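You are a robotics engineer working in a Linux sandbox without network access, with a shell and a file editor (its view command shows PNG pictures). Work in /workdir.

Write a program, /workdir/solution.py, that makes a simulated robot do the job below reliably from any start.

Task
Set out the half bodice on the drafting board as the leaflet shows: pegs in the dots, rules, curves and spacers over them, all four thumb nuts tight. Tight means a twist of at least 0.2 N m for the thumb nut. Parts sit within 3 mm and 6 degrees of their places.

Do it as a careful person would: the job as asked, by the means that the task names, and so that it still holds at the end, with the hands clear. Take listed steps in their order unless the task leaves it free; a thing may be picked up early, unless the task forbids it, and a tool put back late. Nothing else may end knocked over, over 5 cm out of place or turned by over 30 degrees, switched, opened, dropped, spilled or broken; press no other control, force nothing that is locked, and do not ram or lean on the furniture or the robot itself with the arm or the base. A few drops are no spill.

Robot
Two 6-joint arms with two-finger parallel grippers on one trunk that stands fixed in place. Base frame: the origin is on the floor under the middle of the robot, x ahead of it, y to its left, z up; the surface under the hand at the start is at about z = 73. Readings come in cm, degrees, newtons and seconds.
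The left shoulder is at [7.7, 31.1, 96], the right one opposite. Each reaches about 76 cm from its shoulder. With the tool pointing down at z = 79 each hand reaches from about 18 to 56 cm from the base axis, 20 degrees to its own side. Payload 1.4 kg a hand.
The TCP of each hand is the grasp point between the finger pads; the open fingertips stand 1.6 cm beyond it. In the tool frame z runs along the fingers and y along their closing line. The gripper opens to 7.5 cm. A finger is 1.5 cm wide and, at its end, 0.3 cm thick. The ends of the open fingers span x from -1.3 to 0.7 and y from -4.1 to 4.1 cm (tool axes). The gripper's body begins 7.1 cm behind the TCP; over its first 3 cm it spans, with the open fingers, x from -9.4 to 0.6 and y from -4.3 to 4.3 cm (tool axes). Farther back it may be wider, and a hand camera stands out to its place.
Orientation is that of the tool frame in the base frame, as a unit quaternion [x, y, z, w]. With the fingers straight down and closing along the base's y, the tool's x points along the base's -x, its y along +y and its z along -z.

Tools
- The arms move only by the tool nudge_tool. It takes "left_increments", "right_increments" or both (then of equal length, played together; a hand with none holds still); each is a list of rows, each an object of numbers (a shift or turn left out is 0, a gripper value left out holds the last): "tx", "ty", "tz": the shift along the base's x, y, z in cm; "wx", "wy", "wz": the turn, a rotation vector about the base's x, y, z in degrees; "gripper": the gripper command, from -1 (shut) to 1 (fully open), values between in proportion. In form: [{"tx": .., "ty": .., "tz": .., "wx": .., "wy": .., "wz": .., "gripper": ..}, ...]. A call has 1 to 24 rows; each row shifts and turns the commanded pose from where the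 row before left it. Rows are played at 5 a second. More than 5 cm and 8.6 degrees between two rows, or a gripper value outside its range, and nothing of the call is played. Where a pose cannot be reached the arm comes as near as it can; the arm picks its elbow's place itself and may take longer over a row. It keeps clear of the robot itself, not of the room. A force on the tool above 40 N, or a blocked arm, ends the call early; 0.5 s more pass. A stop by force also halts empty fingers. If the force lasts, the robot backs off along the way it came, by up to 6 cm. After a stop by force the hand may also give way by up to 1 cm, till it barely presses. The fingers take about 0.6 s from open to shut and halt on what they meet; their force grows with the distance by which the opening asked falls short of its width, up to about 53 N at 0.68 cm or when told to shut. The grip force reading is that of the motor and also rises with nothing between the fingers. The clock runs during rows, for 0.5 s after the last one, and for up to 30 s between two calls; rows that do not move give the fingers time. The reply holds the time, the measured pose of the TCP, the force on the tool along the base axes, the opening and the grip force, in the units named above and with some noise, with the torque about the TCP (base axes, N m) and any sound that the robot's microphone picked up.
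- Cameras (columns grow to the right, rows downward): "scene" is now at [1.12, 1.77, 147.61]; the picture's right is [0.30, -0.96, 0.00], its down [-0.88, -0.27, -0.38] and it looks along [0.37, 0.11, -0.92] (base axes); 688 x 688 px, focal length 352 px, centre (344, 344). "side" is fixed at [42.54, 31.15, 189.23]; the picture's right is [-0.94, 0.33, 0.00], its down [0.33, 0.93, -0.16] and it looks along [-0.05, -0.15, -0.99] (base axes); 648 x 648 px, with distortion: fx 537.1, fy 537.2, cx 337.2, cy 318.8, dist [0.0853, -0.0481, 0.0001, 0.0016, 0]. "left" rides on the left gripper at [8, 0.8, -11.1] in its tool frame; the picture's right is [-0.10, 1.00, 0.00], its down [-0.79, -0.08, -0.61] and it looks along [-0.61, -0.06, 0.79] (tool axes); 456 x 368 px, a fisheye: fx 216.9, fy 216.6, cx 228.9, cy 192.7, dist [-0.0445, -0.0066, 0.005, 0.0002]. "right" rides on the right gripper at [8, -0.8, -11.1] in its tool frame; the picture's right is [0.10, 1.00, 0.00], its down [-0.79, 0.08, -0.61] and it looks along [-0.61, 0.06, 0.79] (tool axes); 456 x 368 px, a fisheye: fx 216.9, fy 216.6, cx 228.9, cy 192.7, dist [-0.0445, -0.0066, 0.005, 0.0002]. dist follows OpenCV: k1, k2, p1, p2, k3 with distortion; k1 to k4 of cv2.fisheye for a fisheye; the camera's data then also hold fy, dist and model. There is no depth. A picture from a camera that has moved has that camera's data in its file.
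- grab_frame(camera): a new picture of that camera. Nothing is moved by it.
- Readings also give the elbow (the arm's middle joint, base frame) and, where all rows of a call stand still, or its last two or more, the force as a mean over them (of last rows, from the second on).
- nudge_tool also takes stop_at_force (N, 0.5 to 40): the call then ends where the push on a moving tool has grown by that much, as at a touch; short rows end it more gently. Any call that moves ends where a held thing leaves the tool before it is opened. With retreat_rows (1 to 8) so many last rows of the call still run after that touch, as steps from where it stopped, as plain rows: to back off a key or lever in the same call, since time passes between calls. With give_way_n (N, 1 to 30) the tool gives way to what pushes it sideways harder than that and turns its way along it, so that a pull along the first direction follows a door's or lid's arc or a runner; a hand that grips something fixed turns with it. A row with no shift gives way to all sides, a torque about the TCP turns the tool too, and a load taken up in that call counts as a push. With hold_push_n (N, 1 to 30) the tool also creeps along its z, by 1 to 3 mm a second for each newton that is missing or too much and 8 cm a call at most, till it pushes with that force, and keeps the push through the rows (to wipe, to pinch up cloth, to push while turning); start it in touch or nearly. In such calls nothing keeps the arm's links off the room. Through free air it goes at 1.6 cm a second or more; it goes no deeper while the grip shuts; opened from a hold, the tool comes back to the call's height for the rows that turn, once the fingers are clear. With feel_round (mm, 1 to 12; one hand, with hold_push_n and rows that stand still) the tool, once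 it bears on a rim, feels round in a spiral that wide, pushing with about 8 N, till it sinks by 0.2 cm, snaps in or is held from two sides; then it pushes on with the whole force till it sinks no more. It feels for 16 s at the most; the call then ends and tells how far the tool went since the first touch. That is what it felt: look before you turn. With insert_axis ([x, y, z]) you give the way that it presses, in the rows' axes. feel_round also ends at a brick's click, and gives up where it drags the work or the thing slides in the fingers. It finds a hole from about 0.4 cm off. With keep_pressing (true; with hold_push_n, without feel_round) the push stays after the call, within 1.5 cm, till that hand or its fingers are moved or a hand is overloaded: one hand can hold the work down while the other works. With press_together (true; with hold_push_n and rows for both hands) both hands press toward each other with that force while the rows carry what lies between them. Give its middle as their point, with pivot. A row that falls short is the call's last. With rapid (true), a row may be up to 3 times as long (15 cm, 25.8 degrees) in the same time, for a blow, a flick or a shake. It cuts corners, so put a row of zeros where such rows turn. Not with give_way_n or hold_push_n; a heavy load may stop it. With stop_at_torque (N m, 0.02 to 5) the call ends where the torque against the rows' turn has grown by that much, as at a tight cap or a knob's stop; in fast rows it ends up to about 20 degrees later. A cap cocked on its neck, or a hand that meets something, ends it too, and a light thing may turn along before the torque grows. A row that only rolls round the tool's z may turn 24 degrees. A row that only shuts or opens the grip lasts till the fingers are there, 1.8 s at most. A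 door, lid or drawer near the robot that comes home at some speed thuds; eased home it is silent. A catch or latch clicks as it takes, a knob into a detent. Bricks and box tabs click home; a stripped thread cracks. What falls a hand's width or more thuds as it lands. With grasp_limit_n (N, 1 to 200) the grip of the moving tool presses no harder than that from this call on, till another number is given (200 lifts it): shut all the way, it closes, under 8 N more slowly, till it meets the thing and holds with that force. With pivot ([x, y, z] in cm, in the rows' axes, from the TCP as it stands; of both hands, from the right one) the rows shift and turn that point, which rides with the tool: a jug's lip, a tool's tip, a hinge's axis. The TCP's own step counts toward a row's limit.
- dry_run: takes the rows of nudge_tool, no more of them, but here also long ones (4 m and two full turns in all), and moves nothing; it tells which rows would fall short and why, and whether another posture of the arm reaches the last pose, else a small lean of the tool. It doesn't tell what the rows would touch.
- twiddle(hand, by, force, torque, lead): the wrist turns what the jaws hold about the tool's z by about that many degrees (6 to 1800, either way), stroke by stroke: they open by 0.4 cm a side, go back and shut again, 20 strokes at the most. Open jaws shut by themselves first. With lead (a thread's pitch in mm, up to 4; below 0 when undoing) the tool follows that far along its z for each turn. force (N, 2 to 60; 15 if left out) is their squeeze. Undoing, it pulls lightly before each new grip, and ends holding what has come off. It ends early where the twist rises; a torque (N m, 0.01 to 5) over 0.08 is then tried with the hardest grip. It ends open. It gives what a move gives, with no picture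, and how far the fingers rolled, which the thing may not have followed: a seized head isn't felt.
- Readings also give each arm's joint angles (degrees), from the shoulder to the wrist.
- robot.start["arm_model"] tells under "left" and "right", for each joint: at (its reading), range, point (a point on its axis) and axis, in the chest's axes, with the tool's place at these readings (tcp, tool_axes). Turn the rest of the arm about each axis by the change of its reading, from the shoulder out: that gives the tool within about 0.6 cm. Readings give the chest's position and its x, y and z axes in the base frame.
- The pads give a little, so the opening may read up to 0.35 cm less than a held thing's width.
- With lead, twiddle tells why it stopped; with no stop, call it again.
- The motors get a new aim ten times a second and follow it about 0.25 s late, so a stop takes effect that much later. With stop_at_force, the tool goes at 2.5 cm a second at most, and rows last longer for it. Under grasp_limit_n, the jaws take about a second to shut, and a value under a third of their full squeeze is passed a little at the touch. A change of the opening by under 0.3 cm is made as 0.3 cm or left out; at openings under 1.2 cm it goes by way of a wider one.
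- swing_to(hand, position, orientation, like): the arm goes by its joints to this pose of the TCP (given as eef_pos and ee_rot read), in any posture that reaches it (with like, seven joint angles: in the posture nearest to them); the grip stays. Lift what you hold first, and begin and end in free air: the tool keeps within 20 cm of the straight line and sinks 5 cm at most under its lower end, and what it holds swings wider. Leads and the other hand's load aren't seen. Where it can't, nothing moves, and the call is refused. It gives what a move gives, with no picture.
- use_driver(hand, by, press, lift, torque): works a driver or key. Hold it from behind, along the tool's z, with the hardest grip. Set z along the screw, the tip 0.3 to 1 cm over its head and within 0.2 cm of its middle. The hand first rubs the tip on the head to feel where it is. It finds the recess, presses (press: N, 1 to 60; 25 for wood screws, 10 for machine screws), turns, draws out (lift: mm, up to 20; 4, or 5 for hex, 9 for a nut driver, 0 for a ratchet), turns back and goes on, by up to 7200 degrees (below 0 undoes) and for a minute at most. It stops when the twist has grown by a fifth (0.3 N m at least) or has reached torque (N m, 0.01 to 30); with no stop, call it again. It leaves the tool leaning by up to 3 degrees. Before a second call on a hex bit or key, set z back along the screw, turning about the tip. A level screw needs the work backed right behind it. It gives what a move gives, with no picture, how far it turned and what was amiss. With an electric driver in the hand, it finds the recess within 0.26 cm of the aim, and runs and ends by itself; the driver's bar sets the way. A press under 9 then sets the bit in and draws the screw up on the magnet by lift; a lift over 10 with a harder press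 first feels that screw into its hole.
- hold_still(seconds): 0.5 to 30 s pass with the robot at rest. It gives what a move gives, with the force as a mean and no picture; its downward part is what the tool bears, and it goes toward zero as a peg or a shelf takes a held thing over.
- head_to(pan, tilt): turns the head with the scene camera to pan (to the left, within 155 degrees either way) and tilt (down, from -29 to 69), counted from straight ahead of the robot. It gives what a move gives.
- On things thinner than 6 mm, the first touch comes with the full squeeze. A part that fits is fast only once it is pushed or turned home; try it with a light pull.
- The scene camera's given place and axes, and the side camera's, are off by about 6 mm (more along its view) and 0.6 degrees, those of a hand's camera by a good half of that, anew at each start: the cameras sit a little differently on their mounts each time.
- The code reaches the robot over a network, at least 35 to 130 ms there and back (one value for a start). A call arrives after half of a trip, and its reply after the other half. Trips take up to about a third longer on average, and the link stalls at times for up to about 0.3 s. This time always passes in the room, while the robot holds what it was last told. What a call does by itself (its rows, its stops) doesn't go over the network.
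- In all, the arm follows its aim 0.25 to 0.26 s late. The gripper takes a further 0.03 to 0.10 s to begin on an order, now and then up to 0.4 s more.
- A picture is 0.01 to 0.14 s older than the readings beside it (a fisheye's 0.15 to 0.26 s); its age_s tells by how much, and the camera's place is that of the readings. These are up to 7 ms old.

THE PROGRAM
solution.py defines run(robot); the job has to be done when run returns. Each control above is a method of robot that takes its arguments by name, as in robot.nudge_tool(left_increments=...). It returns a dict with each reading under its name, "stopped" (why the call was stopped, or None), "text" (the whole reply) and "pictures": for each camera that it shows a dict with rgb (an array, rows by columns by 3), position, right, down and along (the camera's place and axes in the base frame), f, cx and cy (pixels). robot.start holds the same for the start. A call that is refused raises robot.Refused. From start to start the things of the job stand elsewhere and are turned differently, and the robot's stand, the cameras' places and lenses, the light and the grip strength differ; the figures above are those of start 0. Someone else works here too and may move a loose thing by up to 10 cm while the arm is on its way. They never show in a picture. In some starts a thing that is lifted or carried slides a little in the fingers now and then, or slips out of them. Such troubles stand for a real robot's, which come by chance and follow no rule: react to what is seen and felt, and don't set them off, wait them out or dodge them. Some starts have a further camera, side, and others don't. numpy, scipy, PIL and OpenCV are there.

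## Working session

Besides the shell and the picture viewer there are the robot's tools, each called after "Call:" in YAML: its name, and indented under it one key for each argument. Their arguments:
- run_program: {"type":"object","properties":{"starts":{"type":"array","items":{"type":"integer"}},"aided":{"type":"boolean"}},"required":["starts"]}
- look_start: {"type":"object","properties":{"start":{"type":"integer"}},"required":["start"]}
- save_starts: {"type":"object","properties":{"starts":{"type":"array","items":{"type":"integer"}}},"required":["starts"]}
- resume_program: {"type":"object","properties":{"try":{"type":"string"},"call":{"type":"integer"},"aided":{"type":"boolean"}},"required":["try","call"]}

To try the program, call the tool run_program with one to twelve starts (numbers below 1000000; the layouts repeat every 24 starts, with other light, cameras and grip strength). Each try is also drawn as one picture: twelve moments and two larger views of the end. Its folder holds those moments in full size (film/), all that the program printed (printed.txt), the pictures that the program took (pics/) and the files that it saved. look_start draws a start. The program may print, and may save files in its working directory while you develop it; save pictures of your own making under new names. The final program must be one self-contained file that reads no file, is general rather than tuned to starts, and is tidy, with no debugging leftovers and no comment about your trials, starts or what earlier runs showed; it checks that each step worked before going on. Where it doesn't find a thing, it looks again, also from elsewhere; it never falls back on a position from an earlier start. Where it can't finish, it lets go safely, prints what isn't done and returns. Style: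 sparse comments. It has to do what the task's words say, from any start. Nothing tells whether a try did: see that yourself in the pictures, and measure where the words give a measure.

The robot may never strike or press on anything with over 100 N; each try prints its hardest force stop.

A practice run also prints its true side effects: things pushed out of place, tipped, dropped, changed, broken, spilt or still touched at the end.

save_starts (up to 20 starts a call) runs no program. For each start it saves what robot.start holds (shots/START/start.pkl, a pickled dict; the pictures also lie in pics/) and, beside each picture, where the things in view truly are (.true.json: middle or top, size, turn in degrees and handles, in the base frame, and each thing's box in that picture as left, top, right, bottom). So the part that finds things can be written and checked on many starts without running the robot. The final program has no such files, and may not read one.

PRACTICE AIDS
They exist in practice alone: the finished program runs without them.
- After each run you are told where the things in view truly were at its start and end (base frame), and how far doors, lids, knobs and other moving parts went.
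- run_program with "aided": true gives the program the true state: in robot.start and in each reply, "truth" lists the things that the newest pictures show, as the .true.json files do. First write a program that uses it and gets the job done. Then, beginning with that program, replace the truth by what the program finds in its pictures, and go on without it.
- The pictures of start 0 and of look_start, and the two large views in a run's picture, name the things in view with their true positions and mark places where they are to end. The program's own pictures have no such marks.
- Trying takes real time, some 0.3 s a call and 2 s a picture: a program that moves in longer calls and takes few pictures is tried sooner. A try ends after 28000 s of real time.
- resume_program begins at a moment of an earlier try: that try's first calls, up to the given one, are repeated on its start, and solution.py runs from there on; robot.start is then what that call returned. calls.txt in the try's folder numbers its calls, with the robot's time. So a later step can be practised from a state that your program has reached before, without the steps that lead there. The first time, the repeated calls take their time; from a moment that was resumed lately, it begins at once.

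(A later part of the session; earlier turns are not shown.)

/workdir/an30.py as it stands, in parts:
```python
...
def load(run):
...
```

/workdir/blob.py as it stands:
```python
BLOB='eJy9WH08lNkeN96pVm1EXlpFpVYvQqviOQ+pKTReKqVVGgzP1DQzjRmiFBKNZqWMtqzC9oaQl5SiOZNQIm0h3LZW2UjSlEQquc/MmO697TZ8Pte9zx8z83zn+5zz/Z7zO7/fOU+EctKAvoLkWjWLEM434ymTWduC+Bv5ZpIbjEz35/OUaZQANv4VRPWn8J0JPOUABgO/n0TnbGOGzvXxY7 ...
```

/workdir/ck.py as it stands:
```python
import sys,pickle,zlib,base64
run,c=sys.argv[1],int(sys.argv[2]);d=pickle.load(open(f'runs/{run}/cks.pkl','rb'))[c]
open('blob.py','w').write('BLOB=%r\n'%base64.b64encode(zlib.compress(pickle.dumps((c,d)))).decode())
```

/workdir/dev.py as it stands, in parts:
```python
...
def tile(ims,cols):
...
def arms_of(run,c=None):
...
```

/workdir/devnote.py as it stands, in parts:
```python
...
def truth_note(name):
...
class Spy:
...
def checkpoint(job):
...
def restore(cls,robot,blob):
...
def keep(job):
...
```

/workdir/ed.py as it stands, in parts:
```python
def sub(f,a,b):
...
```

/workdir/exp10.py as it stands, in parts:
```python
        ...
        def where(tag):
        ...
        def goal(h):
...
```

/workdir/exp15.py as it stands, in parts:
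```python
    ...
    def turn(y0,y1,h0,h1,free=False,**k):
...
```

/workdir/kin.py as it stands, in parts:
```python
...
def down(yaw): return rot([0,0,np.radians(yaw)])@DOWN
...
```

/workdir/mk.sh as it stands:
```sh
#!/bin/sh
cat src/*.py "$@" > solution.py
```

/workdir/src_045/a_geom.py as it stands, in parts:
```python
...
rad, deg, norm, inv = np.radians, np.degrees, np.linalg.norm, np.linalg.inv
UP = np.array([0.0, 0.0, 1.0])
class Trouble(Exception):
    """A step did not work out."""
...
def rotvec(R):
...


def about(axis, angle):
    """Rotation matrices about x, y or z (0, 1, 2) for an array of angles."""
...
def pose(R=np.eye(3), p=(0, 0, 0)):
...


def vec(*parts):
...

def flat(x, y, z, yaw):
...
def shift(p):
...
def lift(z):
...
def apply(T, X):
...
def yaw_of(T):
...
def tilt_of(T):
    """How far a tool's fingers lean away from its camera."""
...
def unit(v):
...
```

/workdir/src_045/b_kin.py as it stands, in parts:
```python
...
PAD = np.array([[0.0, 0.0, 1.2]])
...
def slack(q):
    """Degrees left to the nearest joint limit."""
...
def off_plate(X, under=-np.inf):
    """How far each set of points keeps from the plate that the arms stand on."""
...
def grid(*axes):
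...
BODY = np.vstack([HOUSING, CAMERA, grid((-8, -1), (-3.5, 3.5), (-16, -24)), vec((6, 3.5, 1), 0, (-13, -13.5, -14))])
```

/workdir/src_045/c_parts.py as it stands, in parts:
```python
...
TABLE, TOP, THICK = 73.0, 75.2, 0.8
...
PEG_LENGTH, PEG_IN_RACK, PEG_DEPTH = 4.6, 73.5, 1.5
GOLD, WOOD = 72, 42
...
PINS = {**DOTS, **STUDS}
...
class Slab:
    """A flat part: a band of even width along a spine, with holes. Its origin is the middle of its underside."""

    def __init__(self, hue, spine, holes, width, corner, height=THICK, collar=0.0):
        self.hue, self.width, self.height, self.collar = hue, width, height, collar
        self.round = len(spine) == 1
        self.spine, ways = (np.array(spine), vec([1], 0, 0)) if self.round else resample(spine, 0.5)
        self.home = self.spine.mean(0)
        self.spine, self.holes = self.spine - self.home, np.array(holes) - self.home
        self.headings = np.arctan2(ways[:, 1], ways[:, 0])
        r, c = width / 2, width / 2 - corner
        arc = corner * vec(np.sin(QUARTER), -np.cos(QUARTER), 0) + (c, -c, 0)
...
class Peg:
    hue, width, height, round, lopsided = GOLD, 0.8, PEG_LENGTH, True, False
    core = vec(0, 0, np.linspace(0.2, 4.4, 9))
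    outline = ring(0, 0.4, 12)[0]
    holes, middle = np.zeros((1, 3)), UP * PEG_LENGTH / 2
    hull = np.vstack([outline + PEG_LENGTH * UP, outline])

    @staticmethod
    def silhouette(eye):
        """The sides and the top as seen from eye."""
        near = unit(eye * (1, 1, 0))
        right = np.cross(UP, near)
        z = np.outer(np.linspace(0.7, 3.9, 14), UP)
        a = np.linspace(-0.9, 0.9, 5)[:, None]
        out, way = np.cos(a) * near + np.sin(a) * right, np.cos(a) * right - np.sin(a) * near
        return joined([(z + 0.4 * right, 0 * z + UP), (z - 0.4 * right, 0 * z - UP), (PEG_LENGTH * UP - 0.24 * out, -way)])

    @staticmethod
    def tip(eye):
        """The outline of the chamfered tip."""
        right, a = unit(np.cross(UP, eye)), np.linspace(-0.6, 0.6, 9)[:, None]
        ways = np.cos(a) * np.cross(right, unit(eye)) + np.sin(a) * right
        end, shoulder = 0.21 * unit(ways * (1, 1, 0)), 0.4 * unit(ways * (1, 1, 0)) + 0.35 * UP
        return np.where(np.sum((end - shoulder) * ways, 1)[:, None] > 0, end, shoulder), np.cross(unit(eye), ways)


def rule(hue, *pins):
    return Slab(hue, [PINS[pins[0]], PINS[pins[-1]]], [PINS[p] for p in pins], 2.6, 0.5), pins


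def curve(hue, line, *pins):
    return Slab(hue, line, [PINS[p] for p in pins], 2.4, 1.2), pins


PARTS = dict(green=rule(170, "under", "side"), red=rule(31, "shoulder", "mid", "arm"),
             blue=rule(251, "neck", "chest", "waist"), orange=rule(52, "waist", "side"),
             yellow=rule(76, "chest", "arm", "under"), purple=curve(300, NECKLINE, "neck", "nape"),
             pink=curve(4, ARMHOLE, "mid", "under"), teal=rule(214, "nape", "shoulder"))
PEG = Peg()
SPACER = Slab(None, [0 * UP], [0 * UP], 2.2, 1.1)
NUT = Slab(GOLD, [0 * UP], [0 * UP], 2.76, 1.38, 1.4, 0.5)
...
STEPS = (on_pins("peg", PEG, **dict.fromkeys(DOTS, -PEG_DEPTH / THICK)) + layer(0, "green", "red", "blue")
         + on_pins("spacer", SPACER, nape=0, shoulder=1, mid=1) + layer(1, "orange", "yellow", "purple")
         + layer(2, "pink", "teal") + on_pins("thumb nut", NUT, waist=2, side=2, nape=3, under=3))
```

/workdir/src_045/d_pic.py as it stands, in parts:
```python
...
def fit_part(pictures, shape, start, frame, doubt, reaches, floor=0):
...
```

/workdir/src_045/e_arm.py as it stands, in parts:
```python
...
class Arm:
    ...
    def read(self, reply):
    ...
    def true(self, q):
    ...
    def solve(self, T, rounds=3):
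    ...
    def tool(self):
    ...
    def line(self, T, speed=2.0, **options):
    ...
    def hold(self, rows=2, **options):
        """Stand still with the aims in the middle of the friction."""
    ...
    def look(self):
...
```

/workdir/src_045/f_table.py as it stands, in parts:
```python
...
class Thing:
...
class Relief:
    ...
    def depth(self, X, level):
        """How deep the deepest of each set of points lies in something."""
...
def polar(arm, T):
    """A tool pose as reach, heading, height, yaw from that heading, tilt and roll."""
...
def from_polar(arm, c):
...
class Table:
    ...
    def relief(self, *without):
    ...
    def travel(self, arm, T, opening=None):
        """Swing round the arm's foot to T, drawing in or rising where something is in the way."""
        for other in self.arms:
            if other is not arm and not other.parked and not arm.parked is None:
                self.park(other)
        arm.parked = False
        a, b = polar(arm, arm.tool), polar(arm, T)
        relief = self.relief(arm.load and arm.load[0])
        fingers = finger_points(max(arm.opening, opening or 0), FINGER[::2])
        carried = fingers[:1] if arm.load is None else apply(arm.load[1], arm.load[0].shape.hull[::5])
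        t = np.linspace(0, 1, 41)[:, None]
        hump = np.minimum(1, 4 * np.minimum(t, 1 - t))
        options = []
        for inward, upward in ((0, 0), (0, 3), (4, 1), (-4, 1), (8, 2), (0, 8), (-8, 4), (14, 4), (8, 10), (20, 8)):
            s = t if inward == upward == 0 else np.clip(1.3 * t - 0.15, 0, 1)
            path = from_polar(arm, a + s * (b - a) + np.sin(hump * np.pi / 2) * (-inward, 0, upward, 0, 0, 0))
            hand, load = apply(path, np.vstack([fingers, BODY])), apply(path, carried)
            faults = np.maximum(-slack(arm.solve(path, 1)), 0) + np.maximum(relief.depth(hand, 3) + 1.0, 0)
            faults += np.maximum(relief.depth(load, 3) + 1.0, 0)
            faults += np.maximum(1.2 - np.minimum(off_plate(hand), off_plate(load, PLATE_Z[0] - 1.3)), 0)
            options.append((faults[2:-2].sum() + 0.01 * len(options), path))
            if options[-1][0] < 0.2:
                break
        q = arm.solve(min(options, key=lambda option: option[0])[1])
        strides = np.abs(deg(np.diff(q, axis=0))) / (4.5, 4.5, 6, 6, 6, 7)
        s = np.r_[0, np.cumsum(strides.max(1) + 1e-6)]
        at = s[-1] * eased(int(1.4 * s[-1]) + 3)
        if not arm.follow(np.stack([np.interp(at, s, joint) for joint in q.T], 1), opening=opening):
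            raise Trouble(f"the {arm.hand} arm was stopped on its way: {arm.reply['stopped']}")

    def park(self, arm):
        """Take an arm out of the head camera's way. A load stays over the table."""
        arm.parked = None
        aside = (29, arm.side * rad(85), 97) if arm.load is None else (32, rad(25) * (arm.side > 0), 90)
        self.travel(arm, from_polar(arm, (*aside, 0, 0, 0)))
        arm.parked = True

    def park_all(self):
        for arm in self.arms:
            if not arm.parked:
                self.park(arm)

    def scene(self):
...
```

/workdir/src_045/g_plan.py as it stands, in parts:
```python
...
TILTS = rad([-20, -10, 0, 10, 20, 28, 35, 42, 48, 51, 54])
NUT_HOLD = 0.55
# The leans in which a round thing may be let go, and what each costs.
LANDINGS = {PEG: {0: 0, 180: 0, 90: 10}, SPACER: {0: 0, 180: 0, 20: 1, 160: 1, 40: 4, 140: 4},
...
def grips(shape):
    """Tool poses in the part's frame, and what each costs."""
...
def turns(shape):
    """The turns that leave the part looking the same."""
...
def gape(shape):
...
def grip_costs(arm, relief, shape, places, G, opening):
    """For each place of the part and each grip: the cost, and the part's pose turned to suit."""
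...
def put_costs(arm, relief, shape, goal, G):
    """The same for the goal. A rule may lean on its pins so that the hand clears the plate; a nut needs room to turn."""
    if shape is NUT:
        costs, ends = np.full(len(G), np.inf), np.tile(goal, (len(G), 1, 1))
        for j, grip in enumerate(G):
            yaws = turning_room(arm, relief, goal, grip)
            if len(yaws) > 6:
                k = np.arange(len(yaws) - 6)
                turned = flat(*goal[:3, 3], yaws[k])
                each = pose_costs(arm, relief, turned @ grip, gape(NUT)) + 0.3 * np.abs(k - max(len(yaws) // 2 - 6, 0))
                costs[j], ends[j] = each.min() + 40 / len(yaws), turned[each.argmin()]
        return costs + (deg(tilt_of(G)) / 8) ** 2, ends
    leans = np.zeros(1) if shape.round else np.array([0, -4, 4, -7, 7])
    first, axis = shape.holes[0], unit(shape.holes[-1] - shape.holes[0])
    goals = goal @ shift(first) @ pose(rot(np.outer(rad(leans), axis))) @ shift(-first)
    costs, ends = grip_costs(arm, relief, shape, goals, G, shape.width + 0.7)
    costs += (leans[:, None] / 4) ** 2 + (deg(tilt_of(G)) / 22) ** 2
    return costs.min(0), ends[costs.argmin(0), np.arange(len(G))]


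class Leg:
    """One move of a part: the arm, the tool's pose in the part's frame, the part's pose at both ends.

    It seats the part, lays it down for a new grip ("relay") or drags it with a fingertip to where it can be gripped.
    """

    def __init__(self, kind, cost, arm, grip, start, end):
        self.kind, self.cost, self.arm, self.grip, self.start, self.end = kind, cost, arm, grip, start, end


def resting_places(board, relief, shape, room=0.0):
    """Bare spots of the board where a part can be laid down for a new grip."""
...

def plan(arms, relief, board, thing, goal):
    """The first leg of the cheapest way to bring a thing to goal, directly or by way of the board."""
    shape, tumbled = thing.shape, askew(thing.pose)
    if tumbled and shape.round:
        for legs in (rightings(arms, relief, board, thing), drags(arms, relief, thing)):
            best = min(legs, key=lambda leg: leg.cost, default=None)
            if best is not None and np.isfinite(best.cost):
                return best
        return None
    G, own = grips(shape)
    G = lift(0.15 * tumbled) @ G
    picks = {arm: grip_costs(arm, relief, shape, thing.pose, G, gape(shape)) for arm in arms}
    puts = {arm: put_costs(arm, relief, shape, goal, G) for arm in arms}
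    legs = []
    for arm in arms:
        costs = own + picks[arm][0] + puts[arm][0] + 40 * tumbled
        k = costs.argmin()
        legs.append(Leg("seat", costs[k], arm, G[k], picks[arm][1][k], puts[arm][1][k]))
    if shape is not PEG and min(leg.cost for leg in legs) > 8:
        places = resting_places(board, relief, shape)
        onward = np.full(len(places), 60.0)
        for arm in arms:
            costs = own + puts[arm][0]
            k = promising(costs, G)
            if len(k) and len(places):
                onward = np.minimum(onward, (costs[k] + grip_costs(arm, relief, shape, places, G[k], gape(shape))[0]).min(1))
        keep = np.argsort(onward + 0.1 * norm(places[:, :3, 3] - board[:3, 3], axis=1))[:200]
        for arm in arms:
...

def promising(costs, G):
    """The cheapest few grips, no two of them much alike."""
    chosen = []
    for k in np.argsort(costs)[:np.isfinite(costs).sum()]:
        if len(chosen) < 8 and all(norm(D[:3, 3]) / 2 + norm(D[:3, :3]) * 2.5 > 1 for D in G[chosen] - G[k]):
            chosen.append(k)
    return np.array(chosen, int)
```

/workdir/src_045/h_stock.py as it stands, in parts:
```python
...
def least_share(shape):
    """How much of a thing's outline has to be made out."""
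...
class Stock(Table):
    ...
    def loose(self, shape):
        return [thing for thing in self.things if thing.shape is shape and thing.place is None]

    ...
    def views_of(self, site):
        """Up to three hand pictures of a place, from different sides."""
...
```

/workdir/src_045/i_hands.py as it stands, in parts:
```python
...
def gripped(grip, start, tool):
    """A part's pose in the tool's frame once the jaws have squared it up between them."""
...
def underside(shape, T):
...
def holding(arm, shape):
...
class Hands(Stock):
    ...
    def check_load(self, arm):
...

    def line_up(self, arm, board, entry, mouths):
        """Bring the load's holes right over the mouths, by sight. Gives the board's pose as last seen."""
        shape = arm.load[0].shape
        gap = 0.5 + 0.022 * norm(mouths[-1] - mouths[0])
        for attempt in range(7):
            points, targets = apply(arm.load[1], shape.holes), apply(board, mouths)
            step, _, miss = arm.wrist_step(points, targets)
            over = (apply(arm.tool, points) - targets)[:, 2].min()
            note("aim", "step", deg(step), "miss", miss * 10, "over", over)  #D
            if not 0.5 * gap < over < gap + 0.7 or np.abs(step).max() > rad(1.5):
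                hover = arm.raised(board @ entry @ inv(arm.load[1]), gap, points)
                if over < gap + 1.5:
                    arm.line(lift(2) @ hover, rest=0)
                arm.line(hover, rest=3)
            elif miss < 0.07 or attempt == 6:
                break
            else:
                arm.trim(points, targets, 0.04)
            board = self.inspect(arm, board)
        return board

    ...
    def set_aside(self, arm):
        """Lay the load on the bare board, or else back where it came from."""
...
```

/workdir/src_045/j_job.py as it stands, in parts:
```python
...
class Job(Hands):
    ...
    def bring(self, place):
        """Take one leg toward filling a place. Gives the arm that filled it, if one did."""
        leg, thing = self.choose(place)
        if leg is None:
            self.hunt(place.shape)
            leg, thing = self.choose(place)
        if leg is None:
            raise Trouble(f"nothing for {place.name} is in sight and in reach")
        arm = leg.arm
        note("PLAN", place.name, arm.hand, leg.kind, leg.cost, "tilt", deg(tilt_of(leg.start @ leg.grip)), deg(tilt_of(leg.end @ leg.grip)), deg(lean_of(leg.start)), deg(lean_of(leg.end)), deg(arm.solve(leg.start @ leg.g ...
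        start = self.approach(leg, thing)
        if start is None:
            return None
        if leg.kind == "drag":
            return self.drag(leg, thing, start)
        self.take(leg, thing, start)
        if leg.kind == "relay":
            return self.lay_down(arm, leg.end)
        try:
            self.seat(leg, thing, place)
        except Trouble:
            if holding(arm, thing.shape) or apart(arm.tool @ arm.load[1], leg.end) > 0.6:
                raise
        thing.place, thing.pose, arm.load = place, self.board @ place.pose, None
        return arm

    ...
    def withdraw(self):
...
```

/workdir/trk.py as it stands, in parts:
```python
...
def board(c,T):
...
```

```bash
cd /workdir; cat ed.py; python3 - <<'E'
from ed import sub
sub('c','''    """A flat part: a band of even width along a spine, with holes. Its origin is the middle of its underside."""
''','''    """A flat part: a band of even width along a spine, with holes. Its origin is the middle of its underside."""
    reverse, face_down = None, False
''')
sub('c','''    hue, width, height, round, lopsided = GOLD, 0.8, PEG_LENGTH, True, False
''','''    hue, width, height, round = GOLD, 0.8, PEG_LENGTH, True
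    lopsided, reverse, face_down = False, None, False
''')
sub('c','''def rule(hue, *pins):
    return Slab(hue, [PINS[pins[0]], PINS[pins[-1]]], [PINS[p] for p in pins], 2.6, 0.5), pins


def curve(hue, line, *pins):
    return Slab(hue, line, [PINS[p] for p in pins], 2.4, 1.2), pins
''','''def two_faced(hue, spine, pins, width, corner):
    """A part's shape. Its reverse is the mirror image that it shows when it lies face down."""
    holes = np.array([PINS[p] for p in pins])
    front, back = (Slab(hue, spine * mirror, holes * mirror, width, corner) for mirror in vec(1, (1, -1), 1))
    front.reverse, back.reverse, back.face_down = back, front, True
    return front


def rule(hue, *pins):
    return two_faced(hue, np.array([PINS[pins[0]], PINS[pins[-1]]]), pins, 2.6, 0.5), pins


def curve(hue, line, *pins):
    return two_faced(hue, line, pins, 2.4, 1.2), pins
''')
sub('c','''PEG = Peg()
''','''TO_REVERSE = pose(about(0, np.pi), THICK * UP)
PEG = Peg()
''')
sub('f','''        """Swing round the arm's foot to T, drawing in or rising where something is in the way."""
        for other in self.arms:
            if other is not arm and not other.parked and not arm.parked is None:
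                self.park(other)
        arm.parked = False
        a, b = polar(arm, arm.tool), polar(arm, T)
''','''        self.park(self.other(arm))
        self.swing(arm, T, opening)

    def other(self, arm):
        return self.arms[arm is self.arms[0]]

    def swing(self, arm, T, opening=None):
        """Swing round the arm's foot to T, drawing in or rising where something is in the way."""
        arm.parked = False
        a, b = polar(arm, arm.tool), polar(arm, T)
        sideways = max(arm.tool[2, 2], T[2, 2]) > -0.4
''')
sub('f','''            path = from_polar(arm, a + s * (b - a) + np.sin(hump * np.pi / 2) * (-inward, 0, upward, 0, 0, 0))
''','''            path = arm.true(arm.q + s * (arm.solve(T) - arm.q)) if sideways else from_polar(arm, a + s * (b - a))
            outward = unit((path[:, :3, 3] - arm.foot) * (1, 1, 0))
            path = shift(np.sin(hump * np.pi / 2) * (upward * UP - inward * outward)) @ path
''')
sub('f','''        arm.parked = None
        aside = (29, arm.side * rad(85), 97) if arm.load is None else (32, rad(25) * (arm.side > 0), 90)
        self.travel(arm, from_polar(arm, (*aside, 0, 0, 0)))
        arm.parked = True

    def park_all(self):
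        for arm in self.arms:
            if not arm.parked:
                self.park(arm)
''','''        aside = (29, arm.side * rad(85), 97) if arm.load is None else (32, rad(25) * (arm.side > 0), 90)
        if not arm.parked:
            self.swing(arm, from_polar(arm, (*aside, 0, 0, 0)))
        arm.parked = True

    def park_all(self):
        for arm in self.arms:
            self.park(arm)
''')
sub('g','''    It seats the part, lays it down for a new grip ("relay") or drags it with a fingertip to where it can be gripped.
''','''    It seats the part, lays it down for a new grip ("relay"), drags it with a fingertip to where it can be gripped,
    or passes it to the other hand to bring its face up ("turn").
''')
sub('g','''def plan(arms, relief, board, thing, goal):''','''def meeting(giver, taker, relief):
    """Where to hold a part out, and the grip with which the other hand takes it from behind. Both for its reverse."""
    shape, held = giver.load[0].shape.reverse, giver.load[1] @ TO_REVERSE
    G, own = grips(shape)
    G, own = (turns(shape)[:, None] @ lift(-0.15) @ G).reshape(-1, 4, 4), np.tile(own, len(turns(shape)))
    k = promising(np.where(norm(apply(held @ G, PAD)[:, 0] - PAD, axis=1) > 3.6, own, np.inf), G)
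    x, y, z, yaw, pitch, spin = np.random.default_rng(0).uniform(
        (28, -12, 87, -0.9, -0.6, -np.pi), (48, 12, 105, 0.9, 0.6, np.pi), (6000, 6)).T
    parts = flat(x, y, z, yaw) @ pose(about(0, pitch - taker.side * np.pi / 2) @ about(2, spin))
    costs = own[k] + (0.3 * z + 3 * np.maximum(relief.depth(apply(parts, shape.outline), 3) + 4, 0))[:, None]
    for arm, hands in ((giver, inv(held)[None]), (taker, G[k])):
        for gap in (0, STAND_OFF):
            T = parts[:, None] @ lift(gap if arm is taker else -gap) @ hands
            body = apply(T, BODY)
            room = np.minimum(off_plate(body), -relief.depth(body, 3))
            costs = costs + np.maximum(20 - slack(arm.solve(T, 1)), 0) ** 2 / 20 + 3 * np.maximum(5 - room, 0)
    i, j = np.unravel_index(costs.argmin(), costs.shape)
    note("meeting", costs[i, j], own[k[j]], parts[i, :3, 3], deg(giver.solve(parts[i] @ inv(held))).round(), deg(taker.solve(parts[i] @ G[k[j]])).round(), deg(taker.solve(parts[i] @ lift(STAND_OFF) @ G[k[j]])).round())  #D
    return parts[i], G[k[j]]


def plan(arms, relief, board, thing, goal):''')
sub('g','''NUT_HOLD = 0.55
''','''NUT_HOLD, STAND_OFF = 0.55, 6.0
''')
sub('g','''        costs = own + picks[arm][0] + puts[arm][0] + 40 * tumbled
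        k = costs.argmin()
        legs.append(Leg("seat", costs[k], arm, G[k], picks[arm][1][k], puts[arm][1][k]))
    if shape is not PEG and min(leg.cost for leg in legs) > 8:
''','''        costs = own + picks[arm][0] + (0 if shape.face_down else puts[arm][0]) + 40 * tumbled
        k = costs.argmin()
        legs.append(Leg("turn" if shape.face_down else "seat", costs[k], arm, G[k], picks[arm][1][k], puts[arm][1][k]))
    if shape is not PEG and not shape.face_down and min(leg.cost for leg in legs) > 8:
''')
sub('h','''if thing.shape is shape and thing.place is None]''','''if thing.shape in (shape, shape.reverse) and thing.place is None]''')
sub('i','''    def line_up(self, arm, board, entry, mouths):''','''    def turn_over(self, giver):
        """Pass a part to the other hand, which takes it from behind and lays it down with the other face up."""
        thing, taker = giver.load[0], self.other(giver)
        shape, opening = thing.shape.reverse, thing.shape.width + 2
        self.check_load(giver)
        part, grip = meeting(giver, taker, self.relief(thing))
        self.travel(giver, part @ TO_REVERSE @ inv(giver.load[1]))
        giver.hold()
        part = giver.tool @ giver.load[1] @ TO_REVERSE
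        self.swing(taker, part @ lift(STAND_OFF) @ grip, opening)
        for gap in (4, 2.2, 2.2):
            taker.hold()
            picture, doubt = taker.look(), (0.05, 0.05, 0.05, 0.6, 0.6, 0.6)
            starts = part @ shift(grid((0, -1, 1), (0, -1, 1), [0]))
            seen, share, count = max((fit_part([picture], shape, T, T, doubt, (10, 6, 4, 2.5, 1.5)) for T in starts), key=lambda f: f[2])
            note("offered", picture, thing, seen, share, count, (inv(part) @ seen)[:3, 3] * 10, deg(rotvec((inv(part) @ seen)[:3, :3])), "hand", (inv(seen) @ taker.tool @ inv(grip))[:3, 3], deg(taker.bias))  #D
            part = seen
            if share < least_share(shape):
                raise Trouble(f"the {taker.hand} hand does not make out the {thing.name}")
            taker.line(part @ lift(gap) @ grip, rest=3)
        for attempt in range(3):
            if attempt:
                taker.line(part @ lift(3) @ grip, rest=0)
            taker.line(part @ grip, speed=1.0, rest=3)
            note("reach", (apply(inv(part) @ taker.tool, PAD) - apply(grip, PAD))[0] * 10, deg(rotvec((inv(part @ grip) @ taker.tool)[:3, :3])))  #D
            if norm(apply(taker.tool, PAD) - apply(part @ grip, PAD)) < 0.3:
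                break
        note("both", taker.look(), thing, part, 0, 0)  #D
        taker.hold(5, opening=0)
        note("taken", taker.opening, taker.reply[taker.hand + "_ft_force"])  #D
        if holding(taker, shape):
            thing.shape, giver.load = shape, None
            taker.gripped, taker.origin = inv(grip), giver.origin
            taker.load = thing, taker.gripped
        empty, gap = (giver, -STAND_OFF) if giver.load is None else (taker, STAND_OFF)
        empty.hold(4, opening=opening)
        empty.line(shift(gap * part[:3, 2]) @ empty.tool, rest=0)
        self.park(empty)
        self.set_aside(self.other(empty))

    def line_up(self, arm, board, entry, mouths):''')
sub('j','''        if leg.kind == "relay":
''','''        if leg.kind == "turn":
            return self.turn_over(arm)
        if leg.kind == "relay":
''')
E
cat > an71.py <<'E'
from dev import *
def note(*a): print(*a)
import builtins
arms,ck=arms_of('044_start99')
job=Job.__new__(Job);job.__dict__.update(ck['job']);job.things=[];job.arms=list(arms.values())
R=job.relief();print(job.leaflet[:3,3],job.board[:3,3])
for name in ('pink','purple','teal','blue'):
    sh=PARTS[name][0].reverse;G,own=grips(sh)
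    for k in list(np.argsort(own)[:1])+list(np.random.default_rng(1).choice(np.flatnonzero(own<9),4)):
        for g,t in ((arms['left'],arms['right']),(arms['right'],arms['left']))[k%2:][:1]:
            g.load=Thing(name,sh),inv(G[k]);t0=time.time()
            print(name,g.hand,'tilt',deg(tilt_of(G[k])).round(),apply(G[k],PAD)[0],end=' ')
            P,gr=meeting(g,t,R);print('    taker tilt',deg(tilt_of(gr)).round(),apply(gr,PAD)[0],'zz',(P@TO_REVERSE@G[k])[2,2].round(2),(P@gr)[2,2].round(2),round(time.time()-t0,1))
E
python3 an71.py
```

```text
def sub(f,a,b):
    f='src/'+[x for x in __import__('os').listdir('src') if x.startswith(f)][0]
    s=open(f).read();assert s.count(a)==1,(f,a,s.count(a));open(f,'w').write(s.replace(a,b))
[63.02 14.8  73.  ] [32.62 13.03 75.2 ]
pink right tilt 0.0 [ 0.25 -0.5   0.4 ] Traceback (most recent call last):
  File "/workdir/an71.py", line 13, in <module>
    P,gr=meeting(g,t,R);print('    taker tilt',deg(tilt_of(gr)).round(),apply(gr,PAD)[0],'zz',(P@TO_REVERSE@G[k])[2,2].round(2),(P@gr)[2,2].round(2),round(time.time()-t0,1))
         ~~~~~~~^^^^^^^
  File "<string>", line 1461, in meeting
NameError: name 'note' is not defined. Did you mean: 'None'?
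```

```bash
cd /workdir; sed -i 's/^import builtins/import builtins;builtins.note=note/' an71.py; python3 an71.py
```

```text
[63.02 14.8  73.  ] [32.62 13.03 75.2 ]
pink right tilt 0.0 [ 0.25 -0.5   0.4 ] meeting 84.14589027464444 2.668438255396634 [ 35.05   1.   103.77] [ 30.   5. 148. -73. -47. -32.] [-18.  17. 111.  19.  60. -92.] [ -8.  19. 104.  40.  64. -74.]
    taker tilt 20.0 [-3.71  1.39  0.45] zz 0.13 -0.41 0.7
pink left tilt 10.0 [3.59 1.64 0.51] meeting 93.1456155255118 1.2758833901971218 [33.29  7.75 99.62] [  -8.   16.  150.  -78.   57. -102.] [ 31.  28. 128. -70. -54.  82.] [ 22.  26. 131. -74. -64.  84.]
    taker tilt 20.0 [0.38 0.45 0.45] zz 0.02 0.06 0.5
pink left tilt 0.0 [-4.56 -1.46  0.4 ] meeting 105.23767432521205 0.7033925404328076 [ 33.12 -10.66 103.83] [-38.  14. 127. -71.  50.  -9.] [  2.   6. 116.  59. -67. 103.] [-10.  14. 106.  89. -65.  74.]
    taker tilt 10.0 [-0.62  0.79  0.36] zz 0.21 -0.38 0.5
pink left tilt -10.0 [ 0.44 -0.43  0.5 ] meeting 67.26766665747633 2.668438255396634 [29.01 -7.98 99.46] [-42.  14. 143. -74.  45.  -3.] [ 12.  -9. 126.  44. -53. 102.] [ -1.  -5. 118.  67. -56.  79.]
    taker tilt 20.0 [-3.45  1.36  0.45] zz 0.08 -0.55 0.5
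pink right tilt 51.0 [2.76 0.84 0.76] meeting 30.03744467401654 0.49678097018487377 [41.64 -7.97 96.19] [  9.  24.  91.  56. -47.  75.] [-37.  23. 130. -59.  28.   5.] [-32.  15. 142. -63.  33.   5.]
    taker tilt 0.0 [-0.69  0.81  0.25] zz -0.66 -0.05 0.5
purple right tilt 0.0 [0.77 0.33 0.4 ] meeting 78.2346840326999 3.1726126282816605 [ 29.38  10.72 101.03] [ 47.  13. 141. -68. -38. -28.] [ -2.   8. 130.  38.  65. -81.] [ 10.  16. 119.  67.  64. -52.]
    taker tilt 20.0 [2.43 3.42 0.45] zz 0.08 -0.41 0.5
purple right tilt 10.0 [-3.32  3.16  0.51] meeting 108.74356191765385 1.1147379252363638 [ 28.09 -11.78 102.74] [ -0.  18. 125.  70. -71.  50.] [-46.   9. 137. -63.  33. -42.] [-39.   1. 148. -67.  40. -43.]
    taker tilt 0.0 [1.77 1.39 0.25] zz -0.28 0.11 0.5
purple right tilt 0.0 [ 2.57 -4.27  0.4 ] meeting 104.00599054739493 0.9942175851329023 [ 34.32   2.54 104.99] [ 33.  -7. 144. -59. -46.   3.] [-16.   7. 118.  21.  69. -90.] [ -6.  12. 107.  56.  72. -60.]
    taker tilt 10.0 [1.28 0.44 0.36] zz 0.16 -0.3 0.5
purple left tilt 35.0 [0.87 0.18 0.7 ] meeting 38.443390026069316 2.143293531513356 [45.26 10.73 98.69] [ -4.  31.  86.  58.  51. -71.] [ 32.  30. 112. -58. -44.  22.] [ 26.  25. 123. -65. -50.  23.]
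    taker tilt 0.0 [-2.31 -2.81  0.25] zz -0.62 0.1 0.5
purple right tilt 42.0 [-2.14  2.74  0.73] meeting 36.46078392881931 0.6634383841901014 [30.71 -9.28 96.4 ] [  9.  -9. 133.  31. -48.  98.] [-42.  17. 140. -65.  41.  -4.] [-34.  10. 150. -67.  49.  -3.]
    taker tilt 0.0 [ 0.77 -0.33  0.25] zz -0.58 -0.02 0.5
teal left tilt 0.0 [-0.   0.   0.4] meeting 91.3211922957369 3.0949876768093225 [ 33.99   2.3  104.95] [-25.  -7. 149. -58.  52.  12.] [ 22.  18. 111.  21. -62. 112.] [ 13.  20. 105.  43. -65.  92.]
    taker tilt 20.0 [-1.    4.    0.45] zz 0.08 -0.4 0.5
teal left tilt 0.0 [-0.   0.   0.4] meeting 91.3211922957369 3.0949876768093225 [ 33.99   2.3  104.95] [-25.  -7. 149. -58.  52.  12.] [ 22.  18. 111.  21. -62. 112.] [ 13.  20. 105.  43. -65.  92.]
    taker tilt 20.0 [-1.    4.    0.45] zz 0.08 -0.4 0.5
teal left tilt 35.0 [0.04 0.18 0.7 ] meeting 37.303004867603946 2.268541395817587 [ 29.38  10.72 101.03] [ -7.  -9. 128.  48.  49. -92.] [ 46.   4. 139. -57. -40.  -3.] [ 37.  -4. 149. -60. -48.  -2.]
    taker tilt 0.0 [-0.97  3.87  0.25] zz -0.63 0.08 0.5
teal right tilt 42.0 [0.53 2.11 0.73] meeting 31.283226807078947 2.2014161053954773 [44.2  -8.33 96.44] [  8.  31.  90.  49. -44.  87.] [-34.  20. 121. -46.  40.  22.] [-27.  14. 132. -49.  47.  23.]
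    taker tilt -10.0 [-0.68  2.71  0.35] zz -0.7 -0.08 0.5
teal left tilt 20.0 [1.  4.  0.6] meeting 69.52519913330075 0.8264462809917454 [41.67  5.46 88.96] [ -10.   50.  127.  -78.   53. -100.] [ 24.  49. 117. -62. -52. 103.] [ 16.  47. 121. -60. -60.  99.]
    taker tilt 20.0 [ 0.03 -0.13  0.45] zz -0.09 -0.13 0.5
blue right tilt 0.0 [0.75 0.   0.4 ] meeting 98.45634517953769 2.390840794306704 [ 37.34   1.81 100.17] [ 26.  19. 139. -74. -51.  21.] [ -16.   26.   90.   64.   65. -100.] [ -8.  31.  82.  86.  64. -80.]
    taker tilt 20.0 [-3.62 -0.    0.45] zz 0.09 -0.42 0.5
blue right tilt -10.0 [6.55 0.   0.5 ] meeting 72.11094095889446 0.547301930925415 [ 32.14   4.57 104.94] [ 37.  -9. 152. -70. -47. -20.] [-18. -11. 126.  23.  51. -95.] [ -6. -12. 120.  44.  58. -78.]
    taker tilt 10.0 [ 1.68 -0.    0.36] zz 0.22 -0.46 0.5
blue right tilt 0.0 [-6.75  0.    0.4 ] meeting 103.03159985176356 0.547301930925415 [34.05  7.57 98.85] [ 31.  15. 128. -62. -49.  34.] [ -7.  25. 116.  61.  73. -90.] [  4.  32. 107.  88.  67. -63.]
    taker tilt 10.0 [ 1.82 -0.    0.36] zz 0.12 -0.28 0.6
blue right tilt 35.0 [0.57 0.   0.7 ] meeting 41.10923454079324 2.5099840858075706 [38.27 -9.36 96.42] [  7.  16. 111.  44. -50.  94.] [-36.  19. 130. -65.  47.   8.] [-28.  14. 139. -71.  55.   6.]
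    taker tilt 0.0 [ 4.75 -0.    0.25] zz -0.62 0.07 0.5
blue left tilt 20.0 [5.62 0.   0.6 ] meeting 61.22747199035123 0.8890220615243339 [39.23  1.38 98.51] [-23.   8. 149. -58.  44. -88.] [ 21.  31. 134. -76. -51. 106.] [ 11.  31. 138. -80. -60. 107.]
    taker tilt 20.0 [ 0.62 -0.    0.45] zz -0.11 0.03 0.5
```

```bash
cd /workdir; python3 - <<'E'
from ed import sub
sub('g','''    k = promising(np.where(norm(apply(held @ G, PAD)[:, 0] - PAD, axis=1) > 3.6, own, np.inf), G)
''','''    own = own + (deg(tilt_of(G) + tilt_of(TO_REVERSE @ inv(held)) - rad(SUM)) / 10) ** 2
    k = promising(np.where(norm(apply(held @ G, PAD)[:, 0] - PAD, axis=1) > 3.6, own, np.inf), G)
''')
E
cat > an71.py <<'E'
from dev import *
import dev
import builtins;builtins.note=lambda *a:None
arms,ck=arms_of('044_start99')
job=Job.__new__(Job);job.__dict__.update(ck['job']);job.things=[];job.arms=list(arms.values())
R=job.relief()
for tg in (-20,-10,0,10,20,35,48,54):
  for SUM in (40,60,80):
    builtins.SUM=SUM;out=[]
    for name in ('pink','teal'):
        sh=PARTS[name][0].reverse;G,own=grips(sh)
        ks=np.flatnonzero(np.abs(deg(tilt_of(G))-tg)<1);k=ks[own[ks].argmin()]
        for g,t in ((arms['left'],arms['right']),(arms['right'],arms['left'])):
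            g.load=Thing(name,sh),inv(G[k])
            P,gr=meeting(g,t,R)
            s=min(slack(g.solve(P@TO_REVERSE@G[k])),slack(t.solve(P@gr)),slack(t.solve(P@lift(6)@gr)))
            out.append('t%3d s%3d z%3d zz%5.2f%6.2f'%(deg(tilt_of(gr)).round(),s,P[2,3],(P@TO_REVERSE@G[k])[2,2],(P@gr)[2,2]))
    print(tg,SUM,' | '.join(out))
E
python3 an71.py
```

```text
-20 40 t 48 s 15 z 87 zz-0.42 -0.64 | t 48 s 21 z 88 zz-0.23 -0.69 | t 48 s 19 z 89 zz-0.34 -0.68 | t 48 s 24 z 88 zz-0.29 -0.77
-20 60 t 48 s 15 z 87 zz-0.42 -0.64 | t 48 s 21 z 88 zz-0.23 -0.69 | t 48 s 19 z 89 zz-0.34 -0.68 | t 48 s 24 z 88 zz-0.29 -0.77
-20 80 t 54 s 18 z 87 zz-0.42 -0.70 | t 54 s 20 z 87 zz-0.41 -0.70 | t 54 s 19 z 87 zz-0.34 -0.65 | t 54 s 24 z 88 zz-0.29 -0.84
-10 40 t 42 s 20 z101 zz-0.01 -0.65 | t 42 s 20 z 92 zz-0.12 -0.70 | t 42 s 13 z 89 zz-0.18 -0.61 | t 42 s 14 z 91 zz-0.23 -0.62
-10 60 t 48 s 15 z 87 zz-0.25 -0.64 | t 48 s 14 z 87 zz-0.27 -0.63 | t 48 s 19 z 89 zz-0.18 -0.68 | t 48 s 19 z 91 zz-0.23 -0.70
-10 80 t 54 s 18 z 87 zz-0.25 -0.70 | t 54 s 20 z 87 zz-0.27 -0.70 | t 54 s 19 z 87 zz-0.20 -0.65 | t 54 s 24 z 91 zz-0.23 -0.77
0 40 t 35 s  7 z103 zz 0.06 -0.52 | t 35 s  5 z104 zz 0.03 -0.60 | t 35 s  2 z 97 zz 0.00 -0.55 | t 35 s  7 z 91 zz-0.06 -0.52
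0 60 t 48 s 12 z 94 zz-0.09 -0.58 | t 48 s 14 z 87 zz-0.12 -0.63 | t 48 s 13 z 97 zz 0.00 -0.71 | t 48 s 15 z 91 zz-0.06 -0.70
0 80 t 48 s 12 z 94 zz-0.09 -0.58 | t 48 s 14 z 87 zz-0.12 -0.63 | t 48 s 13 z 97 zz 0.00 -0.71 | t 48 s 15 z 91 zz-0.06 -0.70
10 40 t 28 s  4 z104 zz 0.06 -0.27 | t 35 s 12 z100 zz-0.05 -0.19 | t 28 s  3 z100 zz 0.02  0.12 | t 28 s  4 z 99 zz-0.18 -0.07
10 60 t 42 s 11 z103 zz-0.03 -0.37 | t 51 s 10 z 98 zz-0.14 -0.21 | t 42 s 14 z103 zz 0.02  0.16 | t 42 s  7 z 99 zz-0.24 -0.09
10 80 t 48 s 15 z103 zz-0.03 -0.42 | t 48 s 13 z 97 zz 0.06 -0.60 | t 48 s 13 z 96 zz-0.12 -0.21 | t 48 s  8 z 92 zz-0.04 -0.58
20 40 t 28 s  9 z103 zz-0.11  0.07 | t 28 s  8 z 89 zz-0.08 -0.18 | t 20 s  2 z 95 zz-0.04 -0.06 | t 20 s  5 z 95 zz 0.10  0.02
20 60 t 35 s 13 z101 zz 0.10 -0.29 | t 42 s 10 z103 zz-0.03 -0.16 | t 35 s 12 z 95 zz-0.10 -0.07 | t 35 s  8 z 99 zz-0.23 -0.12
20 80 t 48 s 15 z103 zz-0.05 -0.42 | t 48 s 18 z103 zz-0.03 -0.15 | t 48 s 13 z 96 zz-0.17 -0.21 | t 48 s  9 z 98 zz-0.23 -0.08
35 40 t  0 s  6 z 98 zz-0.52 -0.01 | t  0 s 12 z102 zz-0.61  0.08 | t  0 s 13 z101 zz-0.63  0.08 | t  0 s  9 z 96 zz-0.62  0.09
35 60 t 28 s  9 z103 zz-0.15  0.07 | t 28 s 15 z 98 zz 0.01 -0.15 | t 35 s 12 z 95 zz-0.14 -0.07 | t 20 s 13 z100 zz-0.10 -0.09
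35 80 t 35 s 15 z103 zz-0.15  0.04 | t 35 s 15 z 98 zz 0.01 -0.15 | t 35 s 12 z 95 zz-0.14 -0.07 | t 35 s 13 z100 zz-0.10 -0.14
48 40 t-10 s 17 z 91 zz-0.79 -0.09 | t-20 s 18 z 90 zz-0.59 -0.16 | t  0 s 17 z 91 zz-0.70 -0.06 | t-20 s 15 z 91 zz-0.78 -0.16
48 60 t  0 s 14 z 98 zz-0.68 -0.01 | t  0 s 21 z102 zz-0.68  0.07 | t 10 s 14 z 96 zz-0.63  0.07 | t 28 s 14 z100 zz-0.14 -0.12
48 80 t 35 s 16 z103 zz-0.18  0.07 | t 28 s 14 z102 zz-0.33 -0.00 | t 10 s 14 z 96 zz-0.63  0.07 | t 28 s 14 z100 zz-0.14 -0.12
54 40 t-10 s 19 z 90 zz-0.65 -0.28 | t-20 s 18 z 89 zz-0.71 -0.32 | t-10 s 19 z 89 zz-0.79 -0.16 | t-10 s 19 z 88 zz-0.68 -0.35
54 60 t  0 s 19 z 90 zz-0.65 -0.14 | t  0 s 15 z 89 zz-0.64 -0.23 | t  0 s 17 z 91 zz-0.77 -0.06 | t  0 s 11 z 88 zz-0.68 -0.19
54 80 t 20 s 10 z103 zz 0.02  0.04 | t 20 s 15 z 97 zz-0.38 -0.10 | t 20 s 17 z104 zz-0.04 -0.12 | t 20 s 13 z100 zz-0.16 -0.09
```

```bash
cd /workdir; python3 - <<'E'
from ed import sub
s=open('src/g_plan.py').read()
a=s.index('def meeting(');b=s.index('def plan(')
s=s[:a]+'''def meeting(giver, taker, relief, board):
    """Where to hold a part out, and the grip with which the other hand takes it from behind. Both for its reverse."""
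    shape, held = giver.load[0].shape.reverse, giver.load[1] @ TO_REVERSE

    def strain(arm, T):
        body = apply(T, BODY)
        room = np.minimum(off_plate(body), -relief.depth(body, 3))
        return np.maximum(20 - slack(arm.solve(T, 1)), 0) ** 2 / 20 + 3 * np.maximum(4 - room, 0)

    G, own = grips(shape)
    G, own = (turns(shape)[:, None] @ G).reshape(-1, 4, 4), np.tile(own, len(turns(shape)))
    k = promising(np.where(norm(apply(held @ G, PAD)[:, 0] - PAD, axis=1) > 3.6, own, np.inf), G, 60)
    places = resting_places(board, relief, shape)
    onward = grip_costs(taker, relief, shape, places[::len(places) // 150 + 1], G[k], gape(shape))[0].min(0, initial=40)
    x, y, z, yaw, pitch, spin = np.random.default_rng(0).uniform(
        (28, -12, 86, -0.9, -0.7, -np.pi), (48, 12, 105, 0.9, 0.7, np.pi), (50000, 6)).T
    parts = flat(x, y, z, yaw) @ pose(about(0, pitch - taker.side * np.pi / 2) @ about(2, spin))
    parts = parts[np.argsort(-slack(giver.solve(parts @ inv(held), 0)))[:2500]]
    costs = 0.3 * parts[:, 2, 3] + 3 * np.maximum(relief.depth(apply(parts, shape.outline), 3) + 4, 0)
    costs = costs[:, None] + 0.5 * (own[k] + onward)
    for gap in (0, STAND_OFF):
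        costs += strain(giver, parts @ lift(-gap) @ inv(held))[:, None] + strain(taker, parts[:, None] @ lift(gap) @ G[k])
    i, j = np.unravel_index(costs.argmin(), costs.shape)
    note("meeting", costs[i, j], own[k[j]], onward[j], deg(tilt_of(G[k[j]])), parts[i, :3, 3], deg(giver.solve(parts[i] @ inv(held))).round(), deg(taker.solve(parts[i] @ G[k[j]])).round(), deg(taker.solve(parts[i] @ lift(STAND_OFF) @ G[k[j]])).round())  #D
    return parts[i], G[k[j]]


'''+s[b:]
open('src/g_plan.py','w').write(s)
sub('g','''def promising(costs, G):''','''def promising(costs, G, most=8):''')
sub('g','''if len(chosen) < 8 and''','''if len(chosen) < most and''')
sub('g','''        costs = own + picks[arm][0] + (0 if shape.face_down else puts[arm][0]) + 40 * tumbled
''','''        costs = own + picks[arm][0] + puts[arm][0] + 40 * tumbled
''')
sub('g',''' and not shape.face_down and min(''',''' and min(''')
sub('g','''    if shape is NUT:
        costs, ends = np.full(len(G), np.inf), np.tile(goal, (len(G), 1, 1))
''','''    if shape.face_down:
        return np.interp(deg(tilt_of(G)), (-20, 10, 35, 48), (0, 7, 3, -4)), np.tile(goal, (len(G), 1, 1))
    if shape is NUT:
        costs, ends = np.full(len(G), np.inf), np.tile(goal, (len(G), 1, 1))
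''')
sub('g','''    """The same for the goal. A rule may lean on its pins so that the hand clears the plate; a nut needs room to turn."""
''','''    """The same for the goal. A rule may lean on its pins so that the hand clears the plate; a nut needs room to turn.

    A face-down part goes to the other hand first, and leaning fingers hold it out best.
    """
''')
sub('i','''meeting(giver, taker, self.relief(thing))''','''meeting(giver, taker, self.relief(thing), self.board)''')
sub('i','''        part = giver.tool @ giver.load[1] @ TO_REVERSE
''','''        part, grip = giver.tool @ giver.load[1] @ TO_REVERSE, lift(-0.15) @ grip
''')
E
cat > an71.py <<'E'
from dev import *
import dev
import builtins
L=[];builtins.note=lambda *a:L.append(a)
arms,ck=arms_of('044_start99')
SH={**{n:s for n,(s,_) in PARTS.items()},'peg':PEG,'nut':NUT,'spacer':SPACER}
job=Job.__new__(Job);job.__dict__.update(ck['job']);job.things=[];job.arms=list(arms.values())
for t in ck['things']:
    x=Thing(t['name'],SH[t['name']],t['pose'])
    if t['name'] not in ('pink','teal','nut'): job.things.append(x)
R=job.relief()
for tg in (-20,-10,0,10,20,35,48,54):
    out=[];t0=time.time()
    for name in ('pink','teal'):
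        sh=PARTS[name][0].reverse;G,own=grips(sh)
        ks=np.flatnonzero(np.abs(deg(tilt_of(G))-tg)<1);k=ks[own[ks].argmin()]
        for g,t in ((arms['left'],arms['right']),(arms['right'],arms['left'])):
            g.load=Thing(name,sh),inv(G[k])
            P,gr=meeting(g,t,R,job.board)
            s=min(slack(g.solve(P@TO_REVERSE@G[k])),slack(t.solve(P@gr)),slack(t.solve(P@lift(6)@gr)))
            out.append('c%3d on%3d t%3d s%3d z%3d'%(L[-1][1],L[-1][3],deg(tilt_of(gr)).round(),s,P[2,3]))
    print(tg,' | '.join(out),round((time.time()-t0)/4,1))
E
python3 an71.py; grep -n "CHECKPOINT\|PLAN\|TROUBLE" runs/044_start99/notes.txt | cut -c1-90 | sed -n 1,8p; grep -n "CHECKPOINT\|PLAN\|TROUBLE" runs/044_start100/notes.txt | cut -c1-90 | sed -n '1,3p;28,42p'
```

```text
-20 c 30 on  2 t 48 s 18 z 87 | c 30 on  2 t 48 s 18 z 87 | c 31 on  2 t 51 s 18 z 86 | c 32 on  2 t 51 s 19 z 87 0.5
-10 c 32 on  2 t 51 s 18 z 89 | c 33 on  2 t 48 s 17 z 92 | c 33 on  2 t 51 s 18 z 89 | c 32 on  2 t 51 s 16 z 86 0.5
0 c 33 on  2 t 48 s 12 z 86 | c 35 on  2 t 51 s 17 z 95 | c 34 on  2 t 51 s 14 z 89 | c 34 on  2 t 51 s 16 z 91 0.6
10 c 38 on  2 t 51 s 14 z102 | c 38 on  3 t 54 s 15 z 97 | c 40 on  2 t 51 s 14 z102 | c 38 on  2 t 51 s 19 z104 0.6
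20 c 37 on  2 t 51 s 18 z104 | c 37 on  3 t 54 s 15 z 96 | c 37 on  2 t 51 s 17 z100 | c 36 on  2 t 51 s 15 z 94 0.6
35 c 30 on  0 t-20 s 19 z 93 | c 30 on  0 t-20 s 15 z 91 | c 29 on  1 t-20 s 16 z 86 | c 30 on  0 t-20 s 19 z 92 0.6
48 c 28 on  0 t-20 s 18 z 87 | c 28 on  0 t-20 s 21 z 86 | c 28 on  1 t-20 s 20 z 86 | c 28 on  0 t-20 s 19 z 86 0.6
54 c 27 on  0 t  0 s 17 z 88 | c 26 on  0 t  0 s 18 z 86 | c 28 on  0 t  0 s 20 z 89 | c 28 on  0 t-20 s 21 z 86 0.6
7:c117 t264 w131 CHECKPOINT
10:c120 t274 w139 CHECKPOINT
11:c120 t274 w139 PLAN the peg at the neck point left seat 0.99 tilt 10.00 10.00 0.00 0.00
28:c152 t326 w172 CHECKPOINT
29:c152 t326 w173 PLAN the peg at the chest point left seat 1.52 tilt 10.00 10.00 0.00 0.0
47:c191 t383 w212 CHECKPOINT
48:c191 t383 w212 PLAN the peg at the shoulder point left seat 1.69 tilt 0.00 0.00 0.00 0.
65:c226 t437 w249 CHECKPOINT
7:c118 t258 w131 CHECKPOINT
10:c121 t268 w142 CHECKPOINT
11:c121 t268 w142 PLAN the peg at the neck point left seat 2.03 tilt 20.00 20.00 0.00 0.00
358:c643 t1070 w795 CHECKPOINT
359:c643 t1070 w795 PLAN the purple part right relay 8.14 tilt -0.00 0.00 0.00 0.00 [ -8. 
370:c664 t1112 w830 CHECKPOINT
371:c664 t1112 w830 PLAN the purple part left seat 1.39 tilt 0.00 0.00 0.00 0.00 [-46.  56
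408:c724 t1212 w998 CHECKPOINT
409:c724 t1212 w998 PLAN the pink part right seat 2.09 tilt 10.00 10.00 0.00 0.00 [ -3.  4
435:c769 t1287 w1075 CHECKPOINT
436:c769 t1287 w1075 PLAN the teal part right relay 9.52 tilt 35.00 35.00 0.00 0.00 [ 9. 6
448:c789 t1320 w1105 CHECKPOINT
449:c789 t1320 w1105 PLAN the teal part left seat 0.72 tilt 0.00 0.00 0.00 0.00 [-15.  39.
476:c832 t1393 w1233 CHECKPOINT
477:c832 t1393 w1234 PLAN the thumb nut at the waist point right seat 8.46 tilt 10.00 10.0
537:c924 t1606 w1809 CHECKPOINT
538:c924 t1606 w1810 PLAN the thumb nut at the side point right relay 10.45 tilt 35.00 35.
546:c944 t1642 w1848 CHECKPOINT
```

```bash
cd /workdir; cat > exp24.py <<'E'
# turn face-up parts over, collect views, turn them back
def run(robot):
    robot=Spy(robot);j=restore(Job,robot,BLOB)
    try:
        for name in NAMES:
            place=[p for p in STEPS if name in p.name][0];front=place.shape;thing=j.loose(front)[0]
            for face in (front,front.reverse):
                face.face_down,face.reverse.face_down=True,False
                for _ in range(3):
                    if thing.shape is face: j.bring(place)
                front.face_down,front.reverse.face_down=False,True
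                checkpoint(j)
                for v in j.views_of(thing.pose): note('view',v,thing,thing.pose,thing.shape.face_down,thing.pose[:3,3],deg(yaw_of(thing.pose)))
                truth_note(name)
        j.withdraw();j.scene();note('DONE')
    except Exception: note('EXC',traceback.format_exc())
    keep(j)
NAMES=['pink','teal']
E
python3 ck.py 044_start100 724; ./mk.sh devnote.py blob.py exp24.py
```

```text
(no output)
```

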